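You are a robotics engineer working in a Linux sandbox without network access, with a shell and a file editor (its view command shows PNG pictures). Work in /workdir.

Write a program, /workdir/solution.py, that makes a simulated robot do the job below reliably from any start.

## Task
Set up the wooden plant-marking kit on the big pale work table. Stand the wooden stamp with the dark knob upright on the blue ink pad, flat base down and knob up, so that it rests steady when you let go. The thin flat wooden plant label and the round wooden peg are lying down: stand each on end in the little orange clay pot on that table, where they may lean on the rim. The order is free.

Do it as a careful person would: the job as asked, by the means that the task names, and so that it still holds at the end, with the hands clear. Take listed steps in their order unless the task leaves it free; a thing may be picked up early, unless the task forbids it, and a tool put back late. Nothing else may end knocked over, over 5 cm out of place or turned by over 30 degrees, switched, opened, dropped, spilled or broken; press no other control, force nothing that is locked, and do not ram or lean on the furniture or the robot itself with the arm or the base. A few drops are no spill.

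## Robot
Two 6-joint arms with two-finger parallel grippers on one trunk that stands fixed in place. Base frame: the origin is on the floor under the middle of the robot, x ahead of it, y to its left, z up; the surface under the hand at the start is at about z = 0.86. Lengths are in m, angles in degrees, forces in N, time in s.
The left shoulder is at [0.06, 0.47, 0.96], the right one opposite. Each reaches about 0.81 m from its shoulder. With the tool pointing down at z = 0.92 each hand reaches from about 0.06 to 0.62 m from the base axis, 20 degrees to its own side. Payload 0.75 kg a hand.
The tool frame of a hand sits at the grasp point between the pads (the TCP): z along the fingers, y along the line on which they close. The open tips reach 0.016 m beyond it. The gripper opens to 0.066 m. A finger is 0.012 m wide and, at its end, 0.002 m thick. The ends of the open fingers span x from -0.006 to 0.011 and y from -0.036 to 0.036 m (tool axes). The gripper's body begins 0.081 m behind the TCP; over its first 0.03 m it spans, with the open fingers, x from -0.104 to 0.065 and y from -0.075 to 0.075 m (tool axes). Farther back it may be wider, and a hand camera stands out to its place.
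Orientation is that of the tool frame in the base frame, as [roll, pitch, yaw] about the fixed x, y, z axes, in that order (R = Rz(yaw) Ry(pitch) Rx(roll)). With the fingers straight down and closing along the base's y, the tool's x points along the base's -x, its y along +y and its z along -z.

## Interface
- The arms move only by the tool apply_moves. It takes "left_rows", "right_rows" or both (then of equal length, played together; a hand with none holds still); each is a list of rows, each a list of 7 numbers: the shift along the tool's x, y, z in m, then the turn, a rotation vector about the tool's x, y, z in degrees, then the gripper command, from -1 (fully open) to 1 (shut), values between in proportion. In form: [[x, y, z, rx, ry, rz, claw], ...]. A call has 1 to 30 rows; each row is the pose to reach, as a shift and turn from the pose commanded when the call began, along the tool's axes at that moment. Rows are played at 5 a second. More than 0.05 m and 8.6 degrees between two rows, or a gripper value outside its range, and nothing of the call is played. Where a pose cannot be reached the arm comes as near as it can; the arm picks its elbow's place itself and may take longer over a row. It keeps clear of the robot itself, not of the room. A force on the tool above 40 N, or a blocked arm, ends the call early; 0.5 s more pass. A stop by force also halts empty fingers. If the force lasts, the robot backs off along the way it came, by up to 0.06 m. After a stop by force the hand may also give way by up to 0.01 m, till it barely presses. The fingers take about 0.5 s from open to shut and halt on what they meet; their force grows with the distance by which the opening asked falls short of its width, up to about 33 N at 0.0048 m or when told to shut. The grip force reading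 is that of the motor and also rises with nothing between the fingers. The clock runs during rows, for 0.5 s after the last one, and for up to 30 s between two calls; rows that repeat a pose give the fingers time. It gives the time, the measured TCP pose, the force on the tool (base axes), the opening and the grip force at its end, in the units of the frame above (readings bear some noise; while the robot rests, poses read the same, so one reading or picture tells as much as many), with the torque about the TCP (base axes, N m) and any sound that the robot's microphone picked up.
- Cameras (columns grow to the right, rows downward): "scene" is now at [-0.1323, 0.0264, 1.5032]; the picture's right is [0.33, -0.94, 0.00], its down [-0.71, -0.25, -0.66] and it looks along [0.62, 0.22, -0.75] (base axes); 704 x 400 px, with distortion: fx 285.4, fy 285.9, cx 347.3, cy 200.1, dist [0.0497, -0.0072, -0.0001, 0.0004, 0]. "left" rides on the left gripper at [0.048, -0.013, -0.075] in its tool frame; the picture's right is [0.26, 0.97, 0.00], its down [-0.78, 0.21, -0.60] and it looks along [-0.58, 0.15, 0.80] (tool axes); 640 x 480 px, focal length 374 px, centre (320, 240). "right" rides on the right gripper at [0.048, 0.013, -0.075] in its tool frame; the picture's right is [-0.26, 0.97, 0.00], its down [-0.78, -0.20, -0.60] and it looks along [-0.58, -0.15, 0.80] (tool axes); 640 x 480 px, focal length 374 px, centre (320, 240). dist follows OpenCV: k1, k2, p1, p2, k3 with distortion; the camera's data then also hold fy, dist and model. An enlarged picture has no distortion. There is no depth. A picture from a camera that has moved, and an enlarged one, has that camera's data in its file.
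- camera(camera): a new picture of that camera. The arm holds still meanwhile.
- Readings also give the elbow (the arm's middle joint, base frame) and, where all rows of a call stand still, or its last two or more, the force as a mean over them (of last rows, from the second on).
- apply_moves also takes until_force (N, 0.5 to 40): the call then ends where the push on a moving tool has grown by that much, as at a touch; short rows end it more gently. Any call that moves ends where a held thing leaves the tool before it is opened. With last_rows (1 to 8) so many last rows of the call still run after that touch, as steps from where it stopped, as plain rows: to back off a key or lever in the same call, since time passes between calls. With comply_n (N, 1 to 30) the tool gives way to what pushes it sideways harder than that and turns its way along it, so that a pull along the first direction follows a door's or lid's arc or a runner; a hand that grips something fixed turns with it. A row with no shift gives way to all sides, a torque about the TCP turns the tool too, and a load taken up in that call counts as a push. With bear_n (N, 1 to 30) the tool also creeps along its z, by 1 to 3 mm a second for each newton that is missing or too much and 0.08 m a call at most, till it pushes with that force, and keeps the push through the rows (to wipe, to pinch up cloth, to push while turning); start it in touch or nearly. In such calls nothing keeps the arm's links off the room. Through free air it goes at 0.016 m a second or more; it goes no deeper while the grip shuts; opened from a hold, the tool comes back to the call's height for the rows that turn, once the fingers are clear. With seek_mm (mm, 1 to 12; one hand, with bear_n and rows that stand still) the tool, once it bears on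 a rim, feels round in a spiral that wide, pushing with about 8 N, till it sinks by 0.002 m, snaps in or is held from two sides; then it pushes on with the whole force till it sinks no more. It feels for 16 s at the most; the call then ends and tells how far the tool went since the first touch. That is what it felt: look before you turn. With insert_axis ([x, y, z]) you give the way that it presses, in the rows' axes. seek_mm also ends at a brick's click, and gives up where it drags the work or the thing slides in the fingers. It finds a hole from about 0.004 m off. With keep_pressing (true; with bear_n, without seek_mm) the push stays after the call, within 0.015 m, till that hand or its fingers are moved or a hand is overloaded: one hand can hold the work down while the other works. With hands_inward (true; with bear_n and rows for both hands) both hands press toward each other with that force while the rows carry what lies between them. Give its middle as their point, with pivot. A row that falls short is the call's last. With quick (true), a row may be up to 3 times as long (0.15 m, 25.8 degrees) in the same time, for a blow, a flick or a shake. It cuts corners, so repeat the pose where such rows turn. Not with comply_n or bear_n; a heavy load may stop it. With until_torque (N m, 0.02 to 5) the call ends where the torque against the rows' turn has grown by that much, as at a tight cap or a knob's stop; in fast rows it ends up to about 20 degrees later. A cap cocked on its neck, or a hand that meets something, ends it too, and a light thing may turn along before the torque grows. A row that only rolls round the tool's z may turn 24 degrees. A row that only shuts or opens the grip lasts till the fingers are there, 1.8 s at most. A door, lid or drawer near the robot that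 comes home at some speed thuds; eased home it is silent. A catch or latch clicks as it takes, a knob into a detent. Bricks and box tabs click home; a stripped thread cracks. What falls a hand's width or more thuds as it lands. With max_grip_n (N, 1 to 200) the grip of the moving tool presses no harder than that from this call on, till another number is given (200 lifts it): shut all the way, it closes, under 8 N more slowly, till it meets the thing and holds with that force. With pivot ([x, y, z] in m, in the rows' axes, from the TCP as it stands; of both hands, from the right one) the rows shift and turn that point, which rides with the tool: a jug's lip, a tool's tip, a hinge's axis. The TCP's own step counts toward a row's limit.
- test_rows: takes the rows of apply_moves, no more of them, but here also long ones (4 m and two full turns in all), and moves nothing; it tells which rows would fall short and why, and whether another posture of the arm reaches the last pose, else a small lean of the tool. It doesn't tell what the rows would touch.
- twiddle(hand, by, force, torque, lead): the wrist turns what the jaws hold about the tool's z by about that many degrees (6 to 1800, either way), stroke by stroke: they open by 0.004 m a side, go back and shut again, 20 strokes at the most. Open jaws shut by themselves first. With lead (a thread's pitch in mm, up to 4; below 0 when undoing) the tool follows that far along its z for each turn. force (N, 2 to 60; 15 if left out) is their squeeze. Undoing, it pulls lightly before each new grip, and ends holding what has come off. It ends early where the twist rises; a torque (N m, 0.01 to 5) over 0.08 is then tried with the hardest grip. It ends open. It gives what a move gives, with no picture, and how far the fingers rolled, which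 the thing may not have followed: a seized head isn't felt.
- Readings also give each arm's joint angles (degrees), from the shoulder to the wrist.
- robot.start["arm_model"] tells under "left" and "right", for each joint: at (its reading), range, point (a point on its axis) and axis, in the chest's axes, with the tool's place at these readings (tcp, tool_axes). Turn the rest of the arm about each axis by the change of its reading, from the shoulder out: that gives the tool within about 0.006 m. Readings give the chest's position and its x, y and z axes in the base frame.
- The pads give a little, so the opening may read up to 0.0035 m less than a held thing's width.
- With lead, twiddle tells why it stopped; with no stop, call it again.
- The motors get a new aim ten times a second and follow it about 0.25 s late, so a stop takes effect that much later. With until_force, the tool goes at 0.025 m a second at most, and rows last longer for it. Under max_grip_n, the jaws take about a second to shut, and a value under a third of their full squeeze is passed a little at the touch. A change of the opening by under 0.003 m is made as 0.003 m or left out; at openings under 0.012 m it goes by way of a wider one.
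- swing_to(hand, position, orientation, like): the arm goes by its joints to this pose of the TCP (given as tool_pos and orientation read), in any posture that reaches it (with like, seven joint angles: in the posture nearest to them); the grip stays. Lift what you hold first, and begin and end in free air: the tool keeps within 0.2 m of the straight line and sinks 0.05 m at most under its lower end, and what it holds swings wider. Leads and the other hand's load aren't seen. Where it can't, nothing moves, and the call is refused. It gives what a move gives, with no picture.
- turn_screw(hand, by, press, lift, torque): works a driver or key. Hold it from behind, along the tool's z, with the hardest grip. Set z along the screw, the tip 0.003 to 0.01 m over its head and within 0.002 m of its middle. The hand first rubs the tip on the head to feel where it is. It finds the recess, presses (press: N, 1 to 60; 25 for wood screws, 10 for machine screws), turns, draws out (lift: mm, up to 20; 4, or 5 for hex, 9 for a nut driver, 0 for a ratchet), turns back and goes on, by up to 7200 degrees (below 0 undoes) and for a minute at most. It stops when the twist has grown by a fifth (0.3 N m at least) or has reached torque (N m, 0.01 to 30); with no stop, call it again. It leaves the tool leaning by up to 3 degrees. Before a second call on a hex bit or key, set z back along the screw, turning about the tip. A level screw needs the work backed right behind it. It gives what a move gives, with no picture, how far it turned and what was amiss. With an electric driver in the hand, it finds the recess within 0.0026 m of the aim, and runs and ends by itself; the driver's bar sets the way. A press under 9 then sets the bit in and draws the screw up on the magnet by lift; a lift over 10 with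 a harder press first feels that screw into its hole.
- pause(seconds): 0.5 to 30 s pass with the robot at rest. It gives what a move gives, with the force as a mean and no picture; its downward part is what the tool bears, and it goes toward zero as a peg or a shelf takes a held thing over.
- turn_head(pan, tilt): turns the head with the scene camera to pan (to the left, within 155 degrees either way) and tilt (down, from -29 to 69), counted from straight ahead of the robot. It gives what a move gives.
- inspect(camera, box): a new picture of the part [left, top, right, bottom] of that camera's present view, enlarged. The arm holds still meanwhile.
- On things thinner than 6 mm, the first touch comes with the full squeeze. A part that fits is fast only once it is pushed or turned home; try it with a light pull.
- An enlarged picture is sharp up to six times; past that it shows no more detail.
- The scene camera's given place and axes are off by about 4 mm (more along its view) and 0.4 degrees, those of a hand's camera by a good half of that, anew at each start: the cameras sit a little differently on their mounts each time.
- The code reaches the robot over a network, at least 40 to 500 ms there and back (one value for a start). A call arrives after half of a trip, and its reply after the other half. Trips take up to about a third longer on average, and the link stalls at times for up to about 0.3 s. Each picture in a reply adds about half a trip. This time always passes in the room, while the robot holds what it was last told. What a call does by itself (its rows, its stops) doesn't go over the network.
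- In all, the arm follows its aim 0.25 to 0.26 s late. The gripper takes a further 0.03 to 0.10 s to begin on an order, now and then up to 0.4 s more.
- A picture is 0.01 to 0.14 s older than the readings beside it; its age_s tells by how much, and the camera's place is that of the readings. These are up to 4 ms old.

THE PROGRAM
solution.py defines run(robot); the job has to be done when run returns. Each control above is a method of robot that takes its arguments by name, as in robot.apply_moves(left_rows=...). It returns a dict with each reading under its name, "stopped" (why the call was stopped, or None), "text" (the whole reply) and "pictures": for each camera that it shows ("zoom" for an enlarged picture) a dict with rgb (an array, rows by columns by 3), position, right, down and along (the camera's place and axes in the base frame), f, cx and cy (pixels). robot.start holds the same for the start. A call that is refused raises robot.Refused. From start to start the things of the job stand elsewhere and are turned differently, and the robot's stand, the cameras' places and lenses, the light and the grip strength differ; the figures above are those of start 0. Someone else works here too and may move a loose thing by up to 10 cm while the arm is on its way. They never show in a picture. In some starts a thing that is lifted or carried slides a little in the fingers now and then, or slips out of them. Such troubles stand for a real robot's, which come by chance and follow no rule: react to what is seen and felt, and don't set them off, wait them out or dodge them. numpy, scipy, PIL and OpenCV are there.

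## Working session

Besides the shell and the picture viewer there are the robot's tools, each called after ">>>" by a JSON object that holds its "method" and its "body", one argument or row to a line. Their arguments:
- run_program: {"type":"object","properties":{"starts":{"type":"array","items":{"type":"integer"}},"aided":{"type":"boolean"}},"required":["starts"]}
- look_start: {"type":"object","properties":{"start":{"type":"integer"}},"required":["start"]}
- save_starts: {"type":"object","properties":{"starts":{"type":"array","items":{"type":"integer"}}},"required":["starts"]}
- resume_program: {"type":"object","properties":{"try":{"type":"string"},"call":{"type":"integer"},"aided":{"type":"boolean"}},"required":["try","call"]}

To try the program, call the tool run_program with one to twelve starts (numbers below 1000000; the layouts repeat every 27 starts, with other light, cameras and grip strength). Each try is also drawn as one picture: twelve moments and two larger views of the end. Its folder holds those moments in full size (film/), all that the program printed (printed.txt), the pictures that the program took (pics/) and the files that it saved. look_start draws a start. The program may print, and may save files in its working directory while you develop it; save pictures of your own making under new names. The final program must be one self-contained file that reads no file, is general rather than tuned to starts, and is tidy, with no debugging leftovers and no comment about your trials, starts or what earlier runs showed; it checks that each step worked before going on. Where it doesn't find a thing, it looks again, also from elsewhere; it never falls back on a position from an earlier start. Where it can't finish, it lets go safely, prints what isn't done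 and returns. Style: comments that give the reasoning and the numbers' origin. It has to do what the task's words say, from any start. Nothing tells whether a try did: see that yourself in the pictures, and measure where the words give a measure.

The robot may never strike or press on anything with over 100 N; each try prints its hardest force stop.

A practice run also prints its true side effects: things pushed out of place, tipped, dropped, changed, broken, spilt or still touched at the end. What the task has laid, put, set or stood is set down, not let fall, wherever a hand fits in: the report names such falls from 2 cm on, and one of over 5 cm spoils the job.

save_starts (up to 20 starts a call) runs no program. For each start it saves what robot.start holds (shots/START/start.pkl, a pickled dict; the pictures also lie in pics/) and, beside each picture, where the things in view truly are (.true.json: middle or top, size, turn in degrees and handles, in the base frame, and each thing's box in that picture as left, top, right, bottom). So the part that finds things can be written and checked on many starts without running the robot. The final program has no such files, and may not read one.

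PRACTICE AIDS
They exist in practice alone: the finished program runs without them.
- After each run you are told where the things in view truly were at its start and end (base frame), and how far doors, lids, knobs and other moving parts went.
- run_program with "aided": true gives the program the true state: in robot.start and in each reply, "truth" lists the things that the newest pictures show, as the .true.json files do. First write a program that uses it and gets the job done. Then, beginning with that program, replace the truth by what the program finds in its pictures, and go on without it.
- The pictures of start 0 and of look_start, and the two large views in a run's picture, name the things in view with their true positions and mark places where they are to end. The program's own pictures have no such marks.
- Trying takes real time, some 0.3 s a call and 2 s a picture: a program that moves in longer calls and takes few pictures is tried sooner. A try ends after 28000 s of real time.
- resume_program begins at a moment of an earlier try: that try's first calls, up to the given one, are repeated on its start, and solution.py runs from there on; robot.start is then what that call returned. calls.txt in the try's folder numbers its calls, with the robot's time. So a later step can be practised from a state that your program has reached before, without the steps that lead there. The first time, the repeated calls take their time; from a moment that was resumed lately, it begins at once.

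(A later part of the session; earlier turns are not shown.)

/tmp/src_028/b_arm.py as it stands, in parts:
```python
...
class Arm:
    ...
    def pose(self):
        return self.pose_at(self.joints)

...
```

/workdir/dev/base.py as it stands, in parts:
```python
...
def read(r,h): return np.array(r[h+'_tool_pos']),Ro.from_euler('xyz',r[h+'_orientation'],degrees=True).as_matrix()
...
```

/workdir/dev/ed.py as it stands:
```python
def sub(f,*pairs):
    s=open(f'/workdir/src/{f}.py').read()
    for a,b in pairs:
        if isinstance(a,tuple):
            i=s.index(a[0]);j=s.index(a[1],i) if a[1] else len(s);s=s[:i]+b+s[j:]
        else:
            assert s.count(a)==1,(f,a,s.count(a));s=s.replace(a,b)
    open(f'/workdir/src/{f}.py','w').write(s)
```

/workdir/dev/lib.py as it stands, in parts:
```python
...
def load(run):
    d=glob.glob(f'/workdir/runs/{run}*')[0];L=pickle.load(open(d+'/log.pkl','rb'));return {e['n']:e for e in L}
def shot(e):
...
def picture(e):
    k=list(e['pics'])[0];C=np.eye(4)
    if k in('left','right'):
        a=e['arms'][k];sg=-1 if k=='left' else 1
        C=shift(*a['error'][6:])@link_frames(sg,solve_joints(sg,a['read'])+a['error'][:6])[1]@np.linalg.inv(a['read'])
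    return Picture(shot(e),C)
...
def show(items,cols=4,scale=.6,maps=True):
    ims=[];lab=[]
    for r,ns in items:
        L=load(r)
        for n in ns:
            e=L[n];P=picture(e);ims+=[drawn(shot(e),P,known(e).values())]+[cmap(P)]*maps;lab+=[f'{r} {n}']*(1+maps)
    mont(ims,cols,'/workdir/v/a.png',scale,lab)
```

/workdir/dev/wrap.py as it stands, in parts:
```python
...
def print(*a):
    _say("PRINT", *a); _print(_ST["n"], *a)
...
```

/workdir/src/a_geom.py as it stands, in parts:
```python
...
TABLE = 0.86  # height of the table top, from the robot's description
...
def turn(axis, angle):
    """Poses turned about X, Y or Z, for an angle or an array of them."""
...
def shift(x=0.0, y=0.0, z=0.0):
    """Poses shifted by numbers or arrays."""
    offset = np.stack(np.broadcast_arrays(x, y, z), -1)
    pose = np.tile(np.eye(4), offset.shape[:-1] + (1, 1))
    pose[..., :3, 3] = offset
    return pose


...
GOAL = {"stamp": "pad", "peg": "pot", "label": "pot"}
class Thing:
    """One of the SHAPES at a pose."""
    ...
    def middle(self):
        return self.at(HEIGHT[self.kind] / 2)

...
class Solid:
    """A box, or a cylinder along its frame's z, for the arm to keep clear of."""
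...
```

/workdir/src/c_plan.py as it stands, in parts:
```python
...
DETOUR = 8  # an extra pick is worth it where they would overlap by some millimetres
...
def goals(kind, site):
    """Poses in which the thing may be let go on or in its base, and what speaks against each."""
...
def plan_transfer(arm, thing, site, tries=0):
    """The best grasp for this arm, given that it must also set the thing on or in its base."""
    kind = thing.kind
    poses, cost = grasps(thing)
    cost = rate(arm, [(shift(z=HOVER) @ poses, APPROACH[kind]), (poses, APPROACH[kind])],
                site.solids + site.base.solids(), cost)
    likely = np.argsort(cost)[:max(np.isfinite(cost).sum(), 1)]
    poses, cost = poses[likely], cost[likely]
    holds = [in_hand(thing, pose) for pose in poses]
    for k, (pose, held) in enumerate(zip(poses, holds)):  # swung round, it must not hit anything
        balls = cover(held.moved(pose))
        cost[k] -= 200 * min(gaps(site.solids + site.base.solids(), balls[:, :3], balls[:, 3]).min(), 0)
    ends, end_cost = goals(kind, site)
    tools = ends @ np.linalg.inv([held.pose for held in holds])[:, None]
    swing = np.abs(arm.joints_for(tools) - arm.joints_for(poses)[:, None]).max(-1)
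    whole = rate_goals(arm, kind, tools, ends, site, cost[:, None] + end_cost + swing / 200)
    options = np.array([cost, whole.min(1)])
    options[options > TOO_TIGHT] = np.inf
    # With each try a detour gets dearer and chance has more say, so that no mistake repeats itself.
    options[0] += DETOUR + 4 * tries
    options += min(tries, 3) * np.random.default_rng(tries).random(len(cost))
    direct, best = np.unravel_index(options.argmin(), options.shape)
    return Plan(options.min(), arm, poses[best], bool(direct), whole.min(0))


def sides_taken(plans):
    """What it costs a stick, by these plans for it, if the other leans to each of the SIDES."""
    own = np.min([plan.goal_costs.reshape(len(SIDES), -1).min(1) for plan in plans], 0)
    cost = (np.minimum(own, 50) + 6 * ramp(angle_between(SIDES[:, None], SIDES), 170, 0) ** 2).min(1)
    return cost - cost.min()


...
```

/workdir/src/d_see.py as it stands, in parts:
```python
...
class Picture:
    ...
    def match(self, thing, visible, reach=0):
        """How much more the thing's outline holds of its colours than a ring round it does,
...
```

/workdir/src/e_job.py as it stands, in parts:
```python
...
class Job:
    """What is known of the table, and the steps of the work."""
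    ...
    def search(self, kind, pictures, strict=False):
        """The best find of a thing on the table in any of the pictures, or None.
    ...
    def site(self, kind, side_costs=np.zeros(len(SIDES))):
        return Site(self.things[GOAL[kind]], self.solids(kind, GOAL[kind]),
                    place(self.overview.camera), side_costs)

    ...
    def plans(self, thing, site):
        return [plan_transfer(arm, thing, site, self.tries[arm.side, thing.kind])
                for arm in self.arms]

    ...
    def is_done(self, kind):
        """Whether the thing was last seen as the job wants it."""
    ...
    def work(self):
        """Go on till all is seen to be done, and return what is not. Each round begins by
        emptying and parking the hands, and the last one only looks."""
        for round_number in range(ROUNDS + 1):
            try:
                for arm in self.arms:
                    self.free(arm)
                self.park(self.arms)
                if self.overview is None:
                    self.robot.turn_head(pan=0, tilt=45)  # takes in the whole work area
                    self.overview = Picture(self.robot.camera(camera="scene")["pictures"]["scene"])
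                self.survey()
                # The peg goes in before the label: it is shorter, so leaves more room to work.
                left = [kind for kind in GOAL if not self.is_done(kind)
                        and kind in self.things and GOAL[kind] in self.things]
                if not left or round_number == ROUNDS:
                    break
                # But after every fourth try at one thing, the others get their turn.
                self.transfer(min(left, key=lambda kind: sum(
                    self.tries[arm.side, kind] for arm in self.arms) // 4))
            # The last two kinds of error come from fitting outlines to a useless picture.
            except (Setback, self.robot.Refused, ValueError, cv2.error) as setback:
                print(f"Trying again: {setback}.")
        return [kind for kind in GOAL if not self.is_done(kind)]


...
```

>>> {"method": "run_program", "body": {
  "starts": [1020,1047,1074,1101,1128,1155,1182,1209,1069,1096,1048,1075],
  "aided": true
}}

```text
start 1020: the program ran to its end; ended at 240 s after 164 calls; force stops 0; side effects: none; picture: runs/029_start1020/film.png
truly, at the start (base frame, m): rubber stamp middle [0.381, 0.322, 0.896], turned 51.0 degrees; ink pad middle [0.536, 0.352, 0.867], turned 15.0 degrees; dolly peg middle [0.369, -0.144, 0.867], turned -72.0 degrees; seedling pot middle [0.61, 0.137, 0.894], turned -81.0 degrees; plant label middle [0.474, 0.136, 0.862], turned 139.0 degrees; grain mill crank middle [0.597, 0.457, 0.965], turned to 0.0 degrees (shut 0.0, open 360.0); nutcracker ram middle [0.65, -0.52, 1.05], slid to 0.0 (shut 0.0, open 0.06); coffee mill crank middle [0.619, 0.06, 1.051], turned to 0.0 degrees (shut 0.0, open 360.0); citrus press ram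 middle [0.65, -0.3, 1.122], slid to 0.0 (shut 0.0, open 0.075); enamel bowl middle [0.71, 0.325, 0.891], turned -75.0 degrees; nutcracker lever middle [0.715, -0.556, 1.182], turned to 0.0 degrees (shut 0.0, open 110.0)
truly, at the end (base frame, m): rubber stamp middle [0.542, 0.353, 0.911], turned 24.0 degrees; ink pad middle [0.536, 0.352, 0.867], turned 15.0 degrees; dolly peg middle [0.59, 0.14, 0.912], turned 31.0 degrees; seedling pot middle [0.61, 0.137, 0.894], turned -81.0 degrees; plant label middle [0.603, 0.155, 0.918], turned -132.0 degrees; grain mill crank middle [0.597, 0.457, 0.965], turned to 0.0 degrees (shut 0.0, open 360.0); nutcracker ram middle [0.65, -0.52, 1.05], slid to 0.0 (shut 0.0, open 0.06)
truly, parts that move: grain mill crank turns from 0 (shut) to 360 (open) degrees: 0 at the start, 0 to 0 on the way, 0 at the end; nutcracker ram slides from 0 (shut) to 60 (open) mm: 0 at the start, 0 to 0 on the way, 0 at the end; coffee mill crank turns from 0 (shut) to 360 (open) degrees: 0 at the start, 0 to 0 on the way, 0 at the end; citrus press ram slides from 0 (shut) to 75 (open) mm: 0 at the start, 0 to 0 on the way, 0 at the end; nutcracker lever turns from 0 (shut) to 110 (open) degrees: 0 at the start, 0 to 0 on the way, 0 at the end
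164 Done: the stamp stands on the pad, the peg and the label in the pot.

start 1047: the program ran to its end; ended at 369 s after 249 calls; force stops 0; side effects: none; picture: runs/029_start1047/film.png
truly, at the start (base frame, m): rubber stamp middle [0.381, 0.322, 0.896], turned 51.0 degrees; ink pad middle [0.536, 0.352, 0.867], turned 15.0 degrees; dolly peg middle [0.369, -0.144, 0.867], turned -72.0 degrees; seedling pot middle [0.61, 0.137, 0.894], turned -81.0 degrees; plant label middle [0.474, 0.136, 0.862], turned 139.0 degrees; coffee mill crank middle [0.619, 0.06, 1.051], turned to 0.0 degrees (shut 0.0, open 360.0); nutcracker ram middle [0.65, -0.52, 1.05], slid to 0.0 (shut 0.0, open 0.06); grain mill crank middle [0.597, 0.457, 0.965], turned to 0.0 degrees (shut 0.0, open 360.0); citrus press ram middle [0.65, -0.3, 1.122], slid to 0.0 (shut 0.0, open 0.075); nutcracker lever middle [0.715, -0.556, 1.182], turned to 0.0 degrees (shut 0.0, open 110.0); enamel bowl middle [0.71, 0.325, 0.891], turned -75.0 degrees
truly, at the end (base frame, m): rubber stamp middle [0.536, 0.356, 0.911], turned 26.0 degrees; ink pad middle [0.536, 0.352, 0.867], turned 15.0 degrees; dolly peg middle [0.595, 0.132, 0.908], turned -9.0 degrees; seedling pot middle [0.607, 0.136, 0.894], turned -78.0 degrees; plant label middle [0.594, 0.154, 0.919], turned -145.0 degrees; grain mill crank middle [0.597, 0.457, 0.965], turned to 0.0 degrees (shut 0.0, open 360.0); nutcracker ram middle [0.65, -0.52, 1.05], slid to 0.0 (shut 0.0, open 0.06)
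truly, parts that move: coffee mill crank turns from 0 (shut) to 360 (open) degrees: 0 at the start, 0 to 0 on the way, 0 at the end; nutcracker ram slides from 0 (shut) to 60 (open) mm: 0 at the start, 0 to 0 on the way, 0 at the end; grain mill crank turns from 0 (shut) to 360 (open) degrees: 0 at the start, 0 to 0 on the way, 0 at the end; citrus press ram slides from 0 (shut) to 75 (open) mm: 0 at the start, 0 to 0 on the way, 0 at the end; nutcracker lever turns from 0 (shut) to 110 (open) degrees: 0 at the start, 0 to 0 on the way, 0 at the end; citrus press lever turns from 0 (shut) to 110 (open) degrees: 0 at the start, 0 to 0 on the way, 0 at the end
249 Done: the stamp stands on the pad, the peg and the label in the pot.

start 1074: the program ran to its end; ended at 433 s after 271 calls; force stops 0; side effects: none; picture: runs/029_start1074/film.png
truly, at the start (base frame, m): rubber stamp middle [0.381, 0.322, 0.896], turned 51.0 degrees; ink pad middle [0.536, 0.352, 0.867], turned 15.0 degrees; dolly peg middle [0.369, -0.144, 0.867], turned -72.0 degrees; seedling pot middle [0.61, 0.137, 0.894], turned -81.0 degrees; plant label middle [0.474, 0.136, 0.862], turned 139.0 degrees; nutcracker ram middle [0.65, -0.52, 1.05], slid to 0.0 (shut 0.0, open 0.06); coffee mill crank middle [0.619, 0.06, 1.051], turned to 0.0 degrees (shut 0.0, open 360.0); citrus press ram middle [0.65, -0.3, 1.122], slid to 0.0 (shut 0.0, open 0.075); nutcracker lever middle [0.715, -0.556, 1.182], turned to 0.0 degrees (shut 0.0, open 110.0); grain mill crank middle [0.597, 0.457, 0.965], turned to 0.0 degrees (shut 0.0, open 360.0)
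truly, at the end (base frame, m): rubber stamp middle [0.533, 0.354, 0.911], turned 30.0 degrees; ink pad middle [0.536, 0.352, 0.867], turned 15.0 degrees; dolly peg middle [0.599, 0.149, 0.911], turned -3.0 degrees; seedling pot middle [0.61, 0.138, 0.894], turned -80.0 degrees; plant label middle [0.599, 0.143, 0.924], turned -148.0 degrees; grain mill crank middle [0.597, 0.457, 0.965], turned to 0.0 degrees (shut 0.0, open 360.0); nutcracker ram middle [0.65, -0.52, 1.05], slid to 0.0 (shut 0.0, open 0.06)
truly, parts that move: nutcracker ram slides from 0 (shut) to 60 (open) mm: 0 at the start, 0 to 0 on the way, 0 at the end; coffee mill crank turns from 0 (shut) to 360 (open) degrees: 0 at the start, 0 to 0 on the way, 0 at the end; citrus press ram slides from 0 (shut) to 75 (open) mm: 0 at the start, 0 to 0 on the way, 0 at the end; nutcracker lever turns from 0 (shut) to 110 (open) degrees: 0 at the start, 0 to 0 on the way, 0 at the end; grain mill crank turns from 0 (shut) to 360 (open) degrees: 0 at the start, 0 to 0 on the way, 0 at the end; citrus press lever turns from 0 (shut) to 110 (open) degrees: 0 at the start, 0 to 0 on the way, 0 at the end
271 Done: the stamp stands on the pad, the peg and the label in the pot.

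start 1101: the program ran to its end; ended at 330 s after 198 calls; force stops 0; side effects: none; picture: runs/029_start1101/film.png
truly, at the start (base frame, m): rubber stamp middle [0.381, 0.322, 0.896], turned 51.0 degrees; ink pad middle [0.536, 0.352, 0.867], turned 15.0 degrees; dolly peg middle [0.369, -0.144, 0.867], turned -72.0 degrees; seedling pot middle [0.61, 0.137, 0.894], turned -81.0 degrees; plant label middle [0.474, 0.136, 0.862], turned 139.0 degrees; grain mill crank middle [0.597, 0.457, 0.965], turned to 0.0 degrees (shut 0.0, open 360.0); nutcracker ram middle [0.65, -0.52, 1.05], slid to 0.0 (shut 0.0, open 0.06); citrus press ram middle [0.65, -0.3, 1.122], slid to 0.0 (shut 0.0, open 0.075); coffee mill crank middle [0.619, 0.06, 1.051], turned to 0.0 degrees (shut 0.0, open 360.0); nutcracker lever middle [0.715, -0.556, 1.182], turned to 0.0 degrees (shut 0.0, open 110.0); enamel bowl middle [0.71, 0.325, 0.891], turned -75.0 degrees
truly, at the end (base frame, m): rubber stamp middle [0.531, 0.355, 0.911], turned 28.0 degrees; ink pad middle [0.536, 0.352, 0.867], turned 15.0 degrees; dolly peg middle [0.595, 0.12, 0.914], turned 66.0 degrees; seedling pot middle [0.608, 0.135, 0.894], turned -79.0 degrees; plant label middle [0.591, 0.156, 0.922], turned -146.0 degrees; grain mill crank middle [0.597, 0.457, 0.965], turned to 0.0 degrees (shut 0.0, open 360.0); nutcracker ram middle [0.65, -0.52, 1.05], slid to 0.0 (shut 0.0, open 0.06)
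truly, parts that move: grain mill crank turns from 0 (shut) to 360 (open) degrees: 0 at the start, 0 to 0 on the way, 0 at the end; nutcracker ram slides from 0 (shut) to 60 (open) mm: 0 at the start, 0 to 0 on the way, 0 at the end; citrus press ram slides from 0 (shut) to 75 (open) mm: 0 at the start, 0 to 0 on the way, 0 at the end; coffee mill crank turns from 0 (shut) to 360 (open) degrees: 0 at the start, 0 to 0 on the way, 0 at the end; nutcracker lever turns from 0 (shut) to 110 (open) degrees: 0 at the start, 0 to 0 on the way, 0 at the end
99 Trying again: the peg is not where it was.
198 Done: the stamp stands on the pad, the peg and the label in the pot.

start 1128: the program ran to its end; ended at 452 s after 283 calls; force stops 0; side effects: none; picture: runs/029_start1128/film.png
truly, at the start (base frame, m): rubber stamp middle [0.381, 0.322, 0.896], turned 51.0 degrees; ink pad middle [0.536, 0.352, 0.867], turned 15.0 degrees; dolly peg middle [0.369, -0.144, 0.867], turned -72.0 degrees; seedling pot middle [0.61, 0.137, 0.894], turned -81.0 degrees; plant label middle [0.474, 0.136, 0.862], turned 139.0 degrees; nutcracker ram middle [0.65, -0.52, 1.05], slid to 0.0 (shut 0.0, open 0.06); citrus press ram middle [0.65, -0.3, 1.122], slid to 0.0 (shut 0.0, open 0.075); grain mill crank middle [0.597, 0.457, 0.965], turned to 0.0 degrees (shut 0.0, open 360.0); coffee mill crank middle [0.619, 0.06, 1.051], turned to 0.0 degrees (shut 0.0, open 360.0); nutcracker lever middle [0.715, -0.556, 1.182], turned to 0.0 degrees (shut 0.0, open 110.0)
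truly, at the end (base frame, m): rubber stamp middle [0.531, 0.35, 0.911], turned 27.0 degrees; ink pad middle [0.536, 0.352, 0.867], turned 15.0 degrees; dolly peg middle [0.592, 0.141, 0.91], turned -62.0 degrees; seedling pot middle [0.609, 0.135, 0.894], turned -81.0 degrees; plant label middle [0.601, 0.155, 0.916], turned -148.0 degrees; grain mill crank middle [0.597, 0.457, 0.965], turned to 0.0 degrees (shut 0.0, open 360.0); nutcracker ram middle [0.65, -0.52, 1.05], slid to 0.0 (shut 0.0, open 0.06)
truly, parts that move: nutcracker ram slides from 0 (shut) to 60 (open) mm: 0 at the start, 0 to 0 on the way, 0 at the end; citrus press ram slides from 0 (shut) to 75 (open) mm: 0 at the start, 0 to 0 on the way, 0 at the end; grain mill crank turns from 0 (shut) to 360 (open) degrees: 0 at the start, 0 to 0 on the way, 0 at the end; coffee mill crank turns from 0 (shut) to 360 (open) degrees: 0 at the start, 0 to 0 on the way, 0 at the end; nutcracker lever turns from 0 (shut) to 110 (open) degrees: 0 at the start, 0 to 0 on the way, 0 at the end; citrus press lever turns from 0 (shut) to 110 (open) degrees: 0 at the start, 0 to 0 on the way, 0 at the end
283 Done: the stamp stands on the pad, the peg and the label in the pot.

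start 1155: the program ran to its end; ended at 258 s after 179 calls; force stops 0; side effects: none; picture: runs/029_start1155/film.png
truly, at the start (base frame, m): rubber stamp middle [0.381, 0.322, 0.896], turned 51.0 degrees; ink pad middle [0.536, 0.352, 0.867], turned 15.0 degrees; dolly peg middle [0.369, -0.144, 0.867], turned -72.0 degrees; seedling pot middle [0.61, 0.137, 0.894], turned -81.0 degrees; plant label middle [0.474, 0.136, 0.862], turned 139.0 degrees; coffee mill crank middle [0.619, 0.06, 1.051], turned to 0.0 degrees (shut 0.0, open 360.0); nutcracker ram middle [0.65, -0.52, 1.05], slid to 0.0 (shut 0.0, open 0.06); grain mill crank middle [0.597, 0.457, 0.965], turned to 0.0 degrees (shut 0.0, open 360.0); citrus press ram middle [0.65, -0.3, 1.122], slid to 0.0 (shut 0.0, open 0.075); nutcracker lever middle [0.715, -0.556, 1.182], turned to 0.0 degrees (shut 0.0, open 110.0)
truly, at the end (base frame, m): rubber stamp middle [0.535, 0.354, 0.911], turned 27.0 degrees; ink pad middle [0.536, 0.352, 0.867], turned 15.0 degrees; dolly peg middle [0.588, 0.139, 0.913], turned 28.0 degrees; seedling pot middle [0.609, 0.137, 0.894], turned -81.0 degrees; plant label middle [0.601, 0.157, 0.917], turned -145.0 degrees; grain mill crank middle [0.597, 0.457, 0.965], turned to 0.0 degrees (shut 0.0, open 360.0); nutcracker ram middle [0.65, -0.52, 1.05], slid to 0.0 (shut 0.0, open 0.06)
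truly, parts that move: coffee mill crank turns from 0 (shut) to 360 (open) degrees: 0 at the start, 0 to 0 on the way, -0 at the end; nutcracker ram slides from 0 (shut) to 60 (open) mm: 0 at the start, 0 to 0 on the way, 0 at the end; grain mill crank turns from 0 (shut) to 360 (open) degrees: 0 at the start, 0 to 0 on the way, 0 at the end; citrus press ram slides from 0 (shut) to 75 (open) mm: 0 at the start, 0 to 0 on the way, 0 at the end; nutcracker lever turns from 0 (shut) to 110 (open) degrees: 0 at the start, 0 to 0 on the way, 0 at the end
179 Done: the stamp stands on the pad, the peg and the label in the pot.

start 1182: the program ran to its end; ended at 450 s after 299 calls; force stops 0; side effects: none; picture: runs/029_start1182/film.png
truly, at the start (base frame, m): rubber stamp middle [0.381, 0.322, 0.896], turned 51.0 degrees; ink pad middle [0.536, 0.352, 0.867], turned 15.0 degrees; dolly peg middle [0.369, -0.144, 0.867], turned -72.0 degrees; seedling pot middle [0.61, 0.137, 0.894], turned -81.0 degrees; plant label middle [0.474, 0.136, 0.862], turned 139.0 degrees; coffee mill crank middle [0.619, 0.06, 1.051], turned to 0.0 degrees (shut 0.0, open 360.0); grain mill crank middle [0.597, 0.457, 0.965], turned to 0.0 degrees (shut 0.0, open 360.0); citrus press ram middle [0.65, -0.3, 1.122], slid to 0.0 (shut 0.0, open 0.075)
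truly, at the end (base frame, m): rubber stamp middle [0.535, 0.352, 0.911], turned 28.0 degrees; ink pad middle [0.536, 0.352, 0.867], turned 15.0 degrees; dolly peg middle [0.607, 0.152, 0.911], turned -66.0 degrees; seedling pot middle [0.61, 0.137, 0.894], turned -80.0 degrees; plant label middle [0.586, 0.132, 0.924], turned -86.0 degrees; grain mill crank middle [0.597, 0.457, 0.965], turned to 0.0 degrees (shut 0.0, open 360.0); nutcracker ram middle [0.65, -0.52, 1.05], slid to 0.0 (shut 0.0, open 0.06)
truly, parts that move: coffee mill crank turns from 0 (shut) to 360 (open) degrees: 0 at the start, 0 to 0 on the way, 0 at the end; grain mill crank turns from 0 (shut) to 360 (open) degrees: 0 at the start, 0 to 0 on the way, 0 at the end; citrus press ram slides from 0 (shut) to 75 (open) mm: 0 at the start, 0 to 0 on the way, 0 at the end; nutcracker ram slides from 0 (shut) to 60 (open) mm: 0 at the start, 0 to 0 on the way, 0 at the end; citrus press lever turns from 0 (shut) to 110 (open) degrees: 0 at the start, 0 to 0 on the way, 0 at the end; nutcracker lever turns from 0 (shut) to 110 (open) degrees: 0 at the start, 0 to 0 on the way, 0 at the end
63 Trying again: the peg is not where it was.
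132 Trying again: the left arm was stopped (stopped in row 6 (left hand): the held thing left the tool; the commanded pose is now the measured one).
161 Trying again: the left arm was stopped (stopped in row 6 (left hand): the held thing left the tool; the commanded pose is now the measured one).
188 Trying again: the label is not properly in the fingers.
299 Done: the stamp stands on the pad, the peg and the label in the pot.

start 1209: the program ran to its end; ended at 324 s after 226 calls; force stops 0; side effects: none; picture: runs/029_start1209/film.png
truly, at the start (base frame, m): rubber stamp middle [0.381, 0.322, 0.896], turned 51.0 degrees; ink pad middle [0.536, 0.352, 0.867], turned 15.0 degrees; dolly peg middle [0.369, -0.144, 0.867], turned -72.0 degrees; seedling pot middle [0.61, 0.137, 0.894], turned -81.0 degrees; plant label middle [0.474, 0.136, 0.862], turned 139.0 degrees; coffee mill crank middle [0.619, 0.06, 1.051], turned to 0.0 degrees (shut 0.0, open 360.0); citrus press ram middle [0.65, -0.3, 1.122], slid to 0.0 (shut 0.0, open 0.075)
truly, at the end (base frame, m): rubber stamp middle [0.534, 0.354, 0.911], turned 28.0 degrees; ink pad middle [0.536, 0.352, 0.867], turned 15.0 degrees; dolly peg middle [0.598, 0.147, 0.91], turned -35.0 degrees; seedling pot middle [0.61, 0.137, 0.894], turned -80.0 degrees; plant label middle [0.606, 0.147, 0.92], turned -145.0 degrees; grain mill crank middle [0.597, 0.457, 0.965], turned to 0.0 degrees (shut 0.0, open 360.0); nutcracker ram middle [0.65, -0.52, 1.05], slid to 0.0 (shut 0.0, open 0.06)
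truly, parts that move: coffee mill crank turns from 0 (shut) to 360 (open) degrees: 0 at the start, 0 to 0 on the way, 0 at the end; citrus press ram slides from 0 (shut) to 75 (open) mm: 0 at the start, 0 to 0 on the way, 0 at the end; grain mill crank turns from 0 (shut) to 360 (open) degrees: 0 at the start, 0 to 0 on the way, 0 at the end; nutcracker ram slides from 0 (shut) to 60 (open) mm: 0 at the start, 0 to 0 on the way, 0 at the end; citrus press lever turns from 0 (shut) to 110 (open) degrees: 0 at the start, 0 to 0 on the way, 0 at the end; nutcracker lever turns from 0 (shut) to 110 (open) degrees: 0 at the start, 0 to 0 on the way, 0 at the end
58 Trying again: the peg is not where it was.
130 Trying again: the left arm was stopped (stopped in row 6 (left hand): the held thing left the tool; the commanded pose is now the measured one).
161 Trying again: the right arm was stopped (stopped in row 6 (right hand): the held thing left the tool; the commanded pose is now the measured one).
226 Done: the stamp stands on the pad, the peg and the label in the pot.

start 1069: the program ran to its end; ended at 189 s after 140 calls; force stops 0; side effects: none; picture: runs/029_start1069/film.png
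truly, at the start (base frame, m): rubber stamp middle [0.443, 0.151, 0.896], turned 88.0 degrees; ink pad middle [0.52, 0.255, 0.867], turned 56.0 degrees; dolly peg middle [0.431, -0.23, 0.867], turned -64.0 degrees; seedling pot middle [0.56, -0.071, 0.894], turned -117.0 degrees; plant label middle [0.329, 0.092, 0.862], turned 105.0 degrees; coffee mill crank middle [0.619, -0.04, 1.051], turned to 0.0 degrees (shut 0.0, open 360.0); grain mill crank middle [0.597, 0.358, 0.965], turned to 0.0 degrees (shut 0.0, open 360.0)
truly, at the end (base frame, m): rubber stamp middle [0.52, 0.256, 0.911], turned 71.0 degrees; ink pad middle [0.52, 0.255, 0.867], turned 56.0 degrees; dolly peg middle [0.58, -0.079, 0.915], turned -38.0 degrees; seedling pot middle [0.562, -0.07, 0.894], turned -118.0 degrees; plant label middle [0.555, -0.095, 0.923], turned -18.0 degrees; nutcracker ram middle [0.65, -0.62, 1.05], slid to 0.0 (shut 0.0, open 0.06); citrus press ram middle [0.65, -0.4, 1.122], slid to 0.0 (shut 0.0, open 0.075); grain mill crank middle [0.597, 0.358, 0.965], turned to 0.0 degrees (shut 0.0, open 360.0)
truly, parts that move: coffee mill crank turns from 0 (shut) to 360 (open) degrees: 0 at the start, 0 to 0 on the way, 0 at the end; grain mill crank turns from 0 (shut) to 360 (open) degrees: 0 at the start, 0 to 0 on the way, 0 at the end; citrus press ram slides from 0 (shut) to 75 (open) mm: 0 at the start, 0 to 0 on the way, 0 at the end; nutcracker ram slides from 0 (shut) to 60 (open) mm: 0 at the start, 0 to 0 on the way, 0 at the end; citrus press lever turns from 0 (shut) to 110 (open) degrees: 0 at the start, 0 to 0 on the way, 0 at the end; nutcracker lever turns from 0 (shut) to 110 (open) degrees: 0 at the start, 0 to 0 on the way, 0 at the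 end
140 Done: the stamp stands on the pad, the peg and the label in the pot.

start 1096: the program ran to its end; ended at 232 s after 136 calls; force stops 0; side effects: none; picture: runs/029_start1096/film.png
truly, at the start (base frame, m): rubber stamp middle [0.443, 0.151, 0.896], turned 88.0 degrees; ink pad middle [0.52, 0.255, 0.867], turned 56.0 degrees; dolly peg middle [0.431, -0.23, 0.867], turned -64.0 degrees; seedling pot middle [0.56, -0.071, 0.894], turned -117.0 degrees; plant label middle [0.329, 0.092, 0.862], turned 105.0 degrees; coffee mill crank middle [0.619, -0.04, 1.051], turned to 0.0 degrees (shut 0.0, open 360.0); grain mill crank middle [0.597, 0.357, 0.965], turned to 0.0 degrees (shut 0.0, open 360.0)
truly, at the end (base frame, m): rubber stamp middle [0.521, 0.255, 0.911], turned 70.0 degrees; ink pad middle [0.52, 0.255, 0.867], turned 56.0 degrees; dolly peg middle [0.577, -0.082, 0.915], turned -47.0 degrees; seedling pot middle [0.561, -0.07, 0.894], turned -118.0 degrees; plant label middle [0.541, -0.088, 0.923], turned -49.0 degrees; nutcracker ram middle [0.65, -0.62, 1.05], slid to 0.0 (shut 0.0, open 0.06); citrus press ram middle [0.65, -0.4, 1.122], slid to 0.0 (shut 0.0, open 0.075)
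truly, parts that move: coffee mill crank turns from 0 (shut) to 360 (open) degrees: 0 at the start, 0 to 0 on the way, 0 at the end; grain mill crank turns from 0 (shut) to 360 (open) degrees: 0 at the start, 0 to 0 on the way, 0 at the end; nutcracker ram slides from 0 (shut) to 60 (open) mm: 0 at the start, 0 to 0 on the way, 0 at the end; citrus press ram slides from 0 (shut) to 75 (open) mm: 0 at the start, 0 to 0 on the way, 0 at the end; citrus press lever turns from 0 (shut) to 110 (open) degrees: 0 at the start, 0 to 0 on the way, 0 at the end; nutcracker lever turns from 0 (shut) to 110 (open) degrees: 0 at the start, 0 to 0 on the way, 0 at the end
136 Done: the stamp stands on the pad, the peg and the label in the pot.

start 1048: the program ran to its end; ended at 211 s after 137 calls; force stops 0; side effects: none; picture: runs/029_start1048/film.png
truly, at the start (base frame, m): rubber stamp middle [0.244, -0.144, 0.896], turned -129.0 degrees; ink pad middle [0.581, -0.018, 0.867], turned 162.0 degrees; dolly peg middle [0.447, -0.423, 0.867], turned -52.0 degrees; seedling pot middle [0.423, -0.225, 0.894], turned -95.0 degrees; plant label middle [0.287, -0.053, 0.862], turned 169.0 degrees; citrus press ram middle [0.65, -0.4, 1.122], slid to 0.0 (shut 0.0, open 0.075); grain mill crank middle [0.597, 0.357, 0.965], turned to 0.0 degrees (shut 0.0, open 360.0); drinking glass middle [0.65, -0.4, 0.91], turned -71.0 degrees; coffee mill crank middle [0.619, -0.04, 1.051], turned to 0.0 degrees (shut 0.0, open 360.0); nutcracker ram middle [0.65, -0.62, 1.05], slid to 0.0 (shut 0.0, open 0.06)
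truly, at the end (base frame, m): rubber stamp middle [0.575, -0.01, 0.911], turned 174.0 degrees; ink pad middle [0.581, -0.018, 0.867], turned 162.0 degrees; dolly peg middle [0.415, -0.208, 0.914], turned -67.0 degrees; seedling pot middle [0.423, -0.225, 0.894], turned -95.0 degrees; plant label middle [0.433, -0.247, 0.92], turned -159.0 degrees; nutcracker ram middle [0.65, -0.62, 1.05], slid to 0.0 (shut 0.0, open 0.06); citrus press ram middle [0.65, -0.4, 1.122], slid to 0.0 (shut 0.0, open 0.075); grain mill crank middle [0.597, 0.357, 0.965], turned to 0.0 degrees (shut 0.0, open 360.0)
truly, parts that move: citrus press ram slides from 0 (shut) to 75 (open) mm: 0 at the start, 0 to 0 on the way, 0 at the end; grain mill crank turns from 0 (shut) to 360 (open) degrees: 0 at the start, 0 to 0 on the way, 0 at the end; coffee mill crank turns from 0 (shut) to 360 (open) degrees: 0 at the start, 0 to 0 on the way, 0 at the end; nutcracker ram slides from 0 (shut) to 60 (open) mm: 0 at the start, 0 to 0 on the way, 0 at the end; nutcracker lever turns from 0 (shut) to 110 (open) degrees: 0 at the start, 0 to 0 on the way, 0 at the end; citrus press lever turns from 0 (shut) to 110 (open) degrees: 0 at the start, 0 to 0 on the way, 0 at the end
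137 Done: the stamp stands on the pad, the peg and the label in the pot.

start 1075: the program ran to its end; ended at 292 s after 169 calls; force stops 0; side effects: none; picture: runs/029_start1075/film.png
truly, at the start (base frame, m): rubber stamp middle [0.244, -0.144, 0.896], turned -129.0 degrees; ink pad middle [0.581, -0.018, 0.867], turned 162.0 degrees; dolly peg middle [0.447, -0.423, 0.867], turned -52.0 degrees; seedling pot middle [0.423, -0.225, 0.894], turned -95.0 degrees; plant label middle [0.287, -0.053, 0.862], turned 169.0 degrees; citrus press ram middle [0.65, -0.4, 1.122], slid to 0.0 (shut 0.0, open 0.075); grain mill crank middle [0.597, 0.357, 0.965], turned to 0.0 degrees (shut 0.0, open 360.0); drinking glass middle [0.65, -0.4, 0.91], turned -71.0 degrees; nutcracker ram middle [0.65, -0.62, 1.05], slid to 0.0 (shut 0.0, open 0.06); citrus press lever middle [0.716, -0.436, 1.294], turned to 0.0 degrees (shut 0.0, open 110.0); coffee mill crank middle [0.619, -0.04, 1.051], turned to 0.0 degrees (shut 0.0, open 360.0); pottery mug middle [0.696, -0.169, 0.906], turned -140.0 degrees
truly, at the end (base frame, m): rubber stamp middle [0.579, -0.011, 0.911], turned -176.0 degrees; ink pad middle [0.581, -0.018, 0.867], turned 162.0 degrees; dolly peg middle [0.412, -0.212, 0.912], turned -52.0 degrees; seedling pot middle [0.423, -0.225, 0.894], turned -95.0 degrees; plant label middle [0.435, -0.248, 0.922], turned -160.0 degrees; nutcracker ram middle [0.65, -0.62, 1.05], slid to 0.0 (shut 0.0, open 0.06); citrus press ram middle [0.65, -0.4, 1.122], slid to 0.0 (shut 0.0, open 0.075); grain mill crank middle [0.597, 0.357, 0.965], turned to 0.0 degrees (shut 0.0, open 360.0)
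truly, parts that move: citrus press ram slides from 0 (shut) to 75 (open) mm: 0 at the start, 0 to 0 on the way, 0 at the end; grain mill crank turns from 0 (shut) to 360 (open) degrees: 0 at the start, 0 to 0 on the way, 0 at the end; nutcracker ram slides from 0 (shut) to 60 (open) mm: 0 at the start, 0 to 0 on the way, 0 at the end; citrus press lever turns from 0 (shut) to 110 (open) degrees: 0 at the start, 0 to 0 on the way, 0 at the end; coffee mill crank turns from 0 (shut) to 360 (open) degrees: 0 at the start, 0 to 0 on the way, 0 at the end; nutcracker lever turns from 0 (shut) to 110 (open) degrees: 0 at the start, 0 to 0 on the way, 0 at the end; passata mill crank turns from 0 (shut) to 360 (open) degrees: 0 at the start, 0 to 0 on the way, 0 at the end
25 Trying again: the stamp is not where it was.
77 Trying again: the peg is not where it was.
169 Done: the stamp stands on the pad, the peg and the label in the pot.
```

```bash
cd /workdir && python3 dev/nm.py 029; for s in 1047 1074 1128; do echo == $s; grep -E "plan_transfer left|plan_goal|free_spot|look_from|search_pot|lower|PRINT|look .* None|find None|see_hold False" runs/029_start$s/events.txt | cut -c1-95 | sed -n '4,60p' | sed -E 's/ +[0-9.]+ / /; s/mm \[.*//' | tr '\n' ';' ; echo; done
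```

```text
029_start1020 
029_start1047 232:pot3 241:label5
029_start1048 
029_start1069 87:peg8
029_start1074 
029_start1075 74:peg17 75:peg66
029_start1096 
029_start1101 96:peg26 97:peg46
029_start1128 
029_start1155 
029_start1182 60:peg80
029_start1209 54:peg88 200:peg7
== 1047
  45.0 plan_transfer left label cost 3.3 tilt 28 ;  45.0 plan_transfer left peg cost 8.7 tilt 28 ;  76.8 lower True [1.6 1.9 1.5] ;  79.9 free_spot peg [298.  -40.  867.4] lean 90; 100.2 lower True [ 0.3 -2.4  0.2] ; 111.6 plan_transfer left label cost 3.3 tilt 28 ; 111.6 plan_transfer left peg cost 7.6 tilt 20 ; 139.2 lower True [-0.9  0.4  8.4] ; 142.4 plan_goal cost 6.7 tilt 71;108 see_hold False;115 lower True [-1.7 -1.7  2.5] ;123 find None;124 search_pot peg [601.  127.  911.9] lean 26 c0.70 s0.68;124 plan_transfer left label cost 8.0 tilt 10 DETOUR;145 lower True [0.5 1.5 4. ] ;147 free_spot label [388.  40. 862.] lean 90;156 lower True [-1.3  1.2 -0.1] ;164 find None;166 search_pot peg [601. 127. 912.] lean 26 c0.70 s0.68;166 plan_transfer left label cost 8.8 tilt 10 ;182 lower True [-0.4 -1.9 -0.7] ;184 free_spot label [418.  40. 862.] lean 90;191 lower True [ 1.9 -1.7 -0.3] ;200 find None;202 search_pot peg [601.  127.1 911.9] lean 26 c0.72 s0.68;202 plan_transfer left label cost 8.6 tilt 20 ;224 lower True [-1.6 -2.2  3. ] ;226 plan_goal cost 9.0 tilt 80;239 lower True [ 0.1  1.6 -2.4] ;248 find None;248 find None;249 search_pot label [597.8 153.2 919.8] lean 28 c0.90 s0.56;249 search_pot peg [596.6 129.  909.9] lean 31 c0.85 s0.60;249 search_pot peg [596.6 129.  909.9] lean 31 c0.86 s0.60;249 PRINT Done: the stamp stands on the pad, the peg and the label in the pot.;
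== 1074
  34.4 look_from_aside ;  34.4 plan_goal cost 0.2 tilt 17;  49.8 lower True [-1.   0.2 -3.2] ;  59.6 plan_transfer left label cost 3.5 tilt 28 ;  59.6 plan_transfer left peg cost 8.4 tilt 35 ;  96.8 lower True [1.4 1.  2.5] ; 100.1 free_spot peg [290.  -40.  867.4] lean 90; 122.3 lower True [-0.4  0.1  0.3] ; 133.9 plan_transfer left label cost 3.5 tilt 28 ; 133.9 plan_transfer left peg cost 7.1 tilt 20 ;112 lower True [-0.9  0.8  5.6] ;114 plan_goal cost 6.1 tilt 72;122 see_hold False;129 lower True [-1.6 -0.5 -1.8] ;137 find None;138 search_pot peg [594.1 136.8 909.4] lean 32 c0.65 s0.65;138 plan_transfer left label cost 8.0 tilt 10 DETOUR;157 lower True [1.7 0.5 1.4] ;159 free_spot label [380.  40. 862.] lean 90;168 lower True [-0.8  0.1  0.4] ;177 find None;179 search_pot peg [594.1 136.6 909.4] lean 32 c0.65 s0.65;179 plan_transfer left label cost 10.2 tilt 28 ;196 lower True [-0.2  0.1  1.4] ;198 free_spot label [410.  40. 862.] lean 90;210 lower True [-1.4 -1.  -0.2] ;219 find None;221 search_pot peg [594.1 136.8 909.4] lean 32 c0.66 s0.65;221 plan_transfer left label cost 10.2 tilt 28 ;241 lower True [-0.7  0.1  1. ] ;243 plan_goal cost 10.7 tilt 77;255 lower False [-2.4 -2.4 -3.3] ;263 find None;263 find None;264 search_pot label [583.6 144.8 922.6] lean 22 c0.44 s0.67;264 search_pot peg [591.1 145.3 914.3] lean 161 c0.53 s0.73;264 search_pot label [625.2 160.3 925.7] lean 12 c0.33 s0.65;264 find None;267 look left None ['pad', 'pot', 'stamp'] [-4.5 -1.4  4. ] ;267 search_pot label [585.6 153.3 925.6] lean 12 c0.19 s0.24;269 look left None ['pot'] [ 0.6  2.1 -0.8] ;269 search_pot label [633.  135.8 921.6] lean 24 c0.40 s0.67;271 PRINT Done: the stamp stands on the pad, the peg and the label in the pot.;
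== 1128
  55.8 lower True [ 0.8  0.3 -3.8] ;  68.3 plan_transfer left label cost 3.5 tilt 28 ;  68.3 plan_transfer left peg cost 8.6 tilt 35 ; 107.1 lower True [ 0.3  2.6 -0. ] ; 110.7 free_spot peg [292.  -80.  867.4] lean 90; 136.0 lower True [-0.2 -1.   0.7] ;101 plan_transfer left label cost 3.5 tilt 28 ;101 plan_transfer left peg cost 7.0 tilt 20 ;125 lower True [-0.6  2.5 -2.9] ;127 plan_goal cost 6.1 tilt 72;134 see_hold False;140 lower True [-2.4 -2.8 -2.6] ;148 find None;149 search_pot peg [602.7 132.3 909.7] lean 31 c0.65 s0.67;149 plan_transfer left label cost 8.0 tilt 10 DETOUR;172 lower True [ 1.2  0.6 -4.8] ;174 free_spot label [382.  40. 862.] lean 90;184 lower True [-1.   1.2  0.6] ;193 find None;195 search_pot peg [602.7 132.3 909.7] lean 31 c0.67 s0.67;195 plan_transfer left label cost 8.6 tilt 28 ;215 lower True [-1.2 -0.5  0.9] ;217 free_spot label [412.  40. 862.] lean 90;227 lower True [1.1 0.8 0.1] ;235 find None;237 search_pot peg [602.7 132.3 909.7] lean 31 c0.67 s0.67;237 plan_transfer left label cost 8.6 tilt 28 ;259 lower True [ 0.1 -1.1 -5. ] ;261 plan_goal cost 8.9 tilt 78;273 lower False [ 0.5  1.3 -4.1] ;282 find None;282 find None;283 search_pot label [590.7 141.8 919.7] lean 29 c0.54 s0.61;283 search_pot peg [598.9 145.4 911.3] lean 27 c0.90 s0.63;283 search_pot label [605.7 160.9 917.6] lean 32 c0.82 s0.40;283 PRINT Done: the stamp stands on the pad, the peg and the label in the pot.;
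```

```bash
cd /workdir && cat > dev/tdet.py <<'E'
exec(open('dev/lib.py').read())
import re
class A(Arm):
    def __init__(s,side,a):s.side=side;s.sign=-1 if side=='left' else 1;s.error=a['error'];s.doubt=a['doubt'];s.read_pose=a['read'];s.held=None
def job(run,n):
    L=load(run);ev=open(glob.glob(f'runs/{run}')[0]+'/events.txt').read()
    m=re.search(r'front (\S+) back (\S+) \[\(array\(\[(.*?)\]\), np.float64\((.*?)\)\), \(array\(\[(.*?)\]\)',ev)
    e=next(L[k] for k in range(n+1,999) if 'things' in L[k]);J=Job.__new__(Job);J.front,J.back=float(m[1]),float(m[2])
    J.handles=[Thing('handle',shift(*np.array(eval(m[k]))/1000-[.0575,0,0])@turn(Y,90)) for k in(3,5)];right=J.handles[0].middle[1]-.2
    J.fixtures=[Solid(h.pose,(-.017,-.017,-.005),(.017,.017,.12),True) for h in J.handles]+[Solid(J.handles[0].pose@shift(x=-.095),(-.105,-.105,.076),(.105,.105,.12),True),
      Solid(shift(),(J.back,right,TABLE+.045),(2,2,2)),Solid(shift(),(J.back+.03,right,0),(2,2,2)),Solid(shift(),(J.back-.03,-2,0),(2,right,2))]
    J.things={k:Thing(k,p) for k,p in e['things'].items()};J.arms=[A(s,e['arms'][s]) for s in('left','right')]
    J.overview=picture(L[4]);J.tries={(a,k):0 for a in('left','right') for k in GOAL};return J
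if __name__=='__main__':
  for run in sorted(glob.glob('runs/029*')+glob.glob('runs/028*')):
    run=run[5:];ev=open(f'runs/{run}/events.txt').read().split('\n')
    for i,l in enumerate(ev):
        m=re.match(r' *(\d+) +\S+ free_spot (\w+)',l)
        if not m or run=='028_start1020':continue
        j=max(k for k in range(i) if 'plan_transfer' in ev[k])
        if any('PRINT' in x for x in ev[j:i]):continue
        n=int(ev[j].split()[0]);kind=m[2];J=job(run,n);site=J.site(kind)
        if kind=='peg' and not J.is_done('label'):site=J.site(kind,sides_taken(J.plans(J.things['label'],J.site('label'))))
        ps=J.plans(J.things[kind],site);nxt=next((x for x in ev[i:] if 'plan_goal' in x),'')
        print(run,n,kind,'direct',[round(p.goal_costs.min(),1) for p in ps],'floor %.1f'%goals(kind,site)[1].min(),'later',nxt.split('plan_goal')[-1],flush=True)
E
python3 dev/tdet.py
```

```text
Traceback (most recent call last):
  File "/workdir/dev/tdet.py", line 22, in <module>
    n=int(ev[j].split()[0]);kind=m[2];J=job(run,n);site=J.site(kind)
                                        ~~~^^^^^^^
  File "/workdir/dev/tdet.py", line 13, in job
    J.overview=picture(L[4]);J.tries={(a,k):0 for a in('left','right') for k in GOAL};return J
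               ~~~~~~~^^^^^^
  File "<string>", line 12, in picture
IndexError: list index out of range
```

```bash
cd /workdir && sed -i "s/J.overview=picture(L\[4\])/J.overview=picture(next(e for e in L.values() if e['name']=='camera'))/" dev/tdet.py && python3 dev/tdet.py
```

```text
028_start102 99 label direct [np.float64(3.2), np.float64(2.0)] floor 0.8 later  cost 9.1 tilt 81Traceback (most recent call last):
  File "/workdir/dev/tdet.py", line 22, in <module>
    n=int(ev[j].split()[0]);kind=m[2];J=job(run,n);site=J.site(kind)
                                        ~~~^^^^^^^
  File "/workdir/dev/tdet.py", line 8, in job
    e=next(L[k] for k in range(n+1,999) if 'things' in L[k]);J=Job.__new__(Job);J.front,J.back=float(m[1]),float(m[2])
  File "/workdir/dev/tdet.py", line 8, in <genexpr>
    e=next(L[k] for k in range(n+1,999) if 'things' in L[k]);J=Job.__new__(Job);J.front,J.back=float(m[1]),float(m[2])
                                                       ~^^^
KeyError: 141
```

```bash
cd /workdir && sed -i "s#d=glob.glob(f'/workdir/runs/{run}\*')\[0\]#d=sorted(glob.glob(f'/workdir/runs/{run}*'))[0]#" dev/lib.py && python3 dev/tdet.py | sed 's/np.float64//g'
```

```text
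028_start102 99 label direct [(8.7), (inf)] floor 5.7 later  cost 9.1 tilt 81
028_start102 140 label direct [(8.8), (24.7)] floor 5.7 later  cost 9.1 tilt 81
029_start1020 43 peg direct [(8.6), (inf)] floor 4.1 later  cost 6.2 tilt 71
029_start1047 43 peg direct [(8.7), (inf)] floor 4.7 later  cost 6.7 tilt 71
029_start1047 124 label direct [(8.4), (inf)] floor 5.8 later  cost 9.0 tilt 80
029_start1047 166 label direct [(8.4), (23.5)] floor 5.8 later  cost 9.0 tilt 80
029_start1074 52 peg direct [(8.5), (inf)] floor 4.4 later  cost 6.1 tilt 72
029_start1074 138 label direct [(9.9), (inf)] floor 6.5 later  cost 10.7 tilt 77
029_start1074 179 label direct [(9.9), (25.1)] floor 6.5 later  cost 10.7 tilt 77
029_start1101 52 peg direct [(8.7), (23.6)] floor 4.6 later  cost 6.6 tilt 71
029_start1128 55 peg direct [(8.5), (inf)] floor 4.3 later  cost 6.1 tilt 72
029_start1128 149 label direct [(8.0), (inf)] floor 5.1 later  cost 8.9 tilt 78
029_start1128 195 label direct [(8.1), (25.3)] floor 5.1 later  cost 8.9 tilt 78
029_start1155 47 peg direct [(8.6), (inf)] floor 4.3 later  cost 6.6 tilt 72
029_start1182 197 label direct [(7.9), (24.0)] floor 6.3 later  cost 8.5 tilt 70
```

```bash
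cd /workdir && cat > /tmp/e.py <<'E'
exec(open('dev/ed.py').read())
sub('c_plan',
('''    # With each try a detour gets dearer and chance has more say, so that no mistake repeats itself.
    options[0] += DETOUR + 4 * tries
''','''    options[0] += DETOUR + end_cost.min()  # no detour makes the goal itself any roomier
    # With each try a detour gets dearer and chance has more say, so that no mistake repeats itself.
    options[0] += 4 * tries
'''))
sub('e_job',
('''                # The peg goes in before the label: it is shorter, so leaves more room to work.
                left =''','''                left ='''),
('''                # But after every fourth try at one thing, the others get their turn.
''','''                # The peg goes in before the label: it is shorter, so leaves more room to work.
                # But after every fourth try at one thing, the others get their turn.
'''))
E
python3 /tmp/e.py; sed -n 3,26p runs/029_start1075/events.txt | cut -c1-150; cat > /tmp/t6.py <<'E'
exec(open('dev/lib.py').read())
L=load('029_start1075');ns=[n for n in range(13,26) if L[n]['pics']];print(ns)
show([('029_start1075',ns[-4:])],4,.5,True)
E
python3 /tmp/t6.py
```

```text
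  8   6.6 find_bounds front 0.200 back 0.624 [(array([596.5, -35.2, 965. ]), np.float64(0.017)), (array([598.8, 366.5, 925. ]), np.float64(0.017))]
  9   6.6 find pad [584.9 -13.5 867.5] lean 0
 10   6.6 find pot [ 424. -221.  894.] lean 0
 11   6.6 find stamp [ 243.1 -139.1  896. ] lean 0
 12   6.6 find peg [ 445.8 -417.8  867. ] lean 90
 13   6.6 find label [287.1 -48.2 862. ] lean 90
 13   6.6 plan_transfer left stamp cost 7.0 tilt 70 
 13   6.6 plan_transfer right stamp cost 8.0 tilt 0 DETOUR
 15  27.7 travel left [ 98.  15.  91. -46.  58.  75.] miss [ 0.1  0.8  0.3 -0.8  0.3  0.3] open 0.0660
 16  27.7 look left stamp ['label', 'pad', 'peg', 'pot', 'stamp'] [11.8  9.2  3.2] mm [-0.2  2.1  3.2] deg
 16  27.7 confirm [0. 0. 0.]
 17  30.8 travel left [ 91.  52.  52. -73.  72.  99.] miss [ 0.6  0.   0.   0.   0.3 -0.1] open 0.0660
 18  32.2 grip 0.066 -> 0.0660 0.1 N
 19  32.2 look left stamp ['pad', 'pot', 'stamp'] [-2.2  2.4  1.2] mm [ 0.1  0.2 -0.2] deg
 19  32.2 confirm [0. 0. 0.]
 23  37.6 settle [ 241.2 -138.6  939.4] miss [ 0.8  0.2 -2.5] mm [ 0.1 -0.3  0.2] deg
 24  37.6 look left stamp ['pad', 'pot'] [ 0.1 -0.1 -0.2] mm [ 0.  0. -0.] deg
 25  37.6 in_place None stamp
 25  37.6 PRINT Trying again: the stamp is not where it was.
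 28  50.8 travel left [-22. -28.  98.   0. 109. -22.] miss [-0.2 -1.1 -0.3  0.8 -0.5 -0.2] open 0.0660
 30  50.8 find pad [584.9 -13.5 867.5] lean 0
 30  50.8 find pot [ 424. -221.  894.] lean 0
 30  50.8 find stamp [ 243.1 -139.1  896. ] lean 0
 30  50.8 find peg [ 445.8 -417.8  867. ] lean 90
[13, 16, 19, 24, 25]
```

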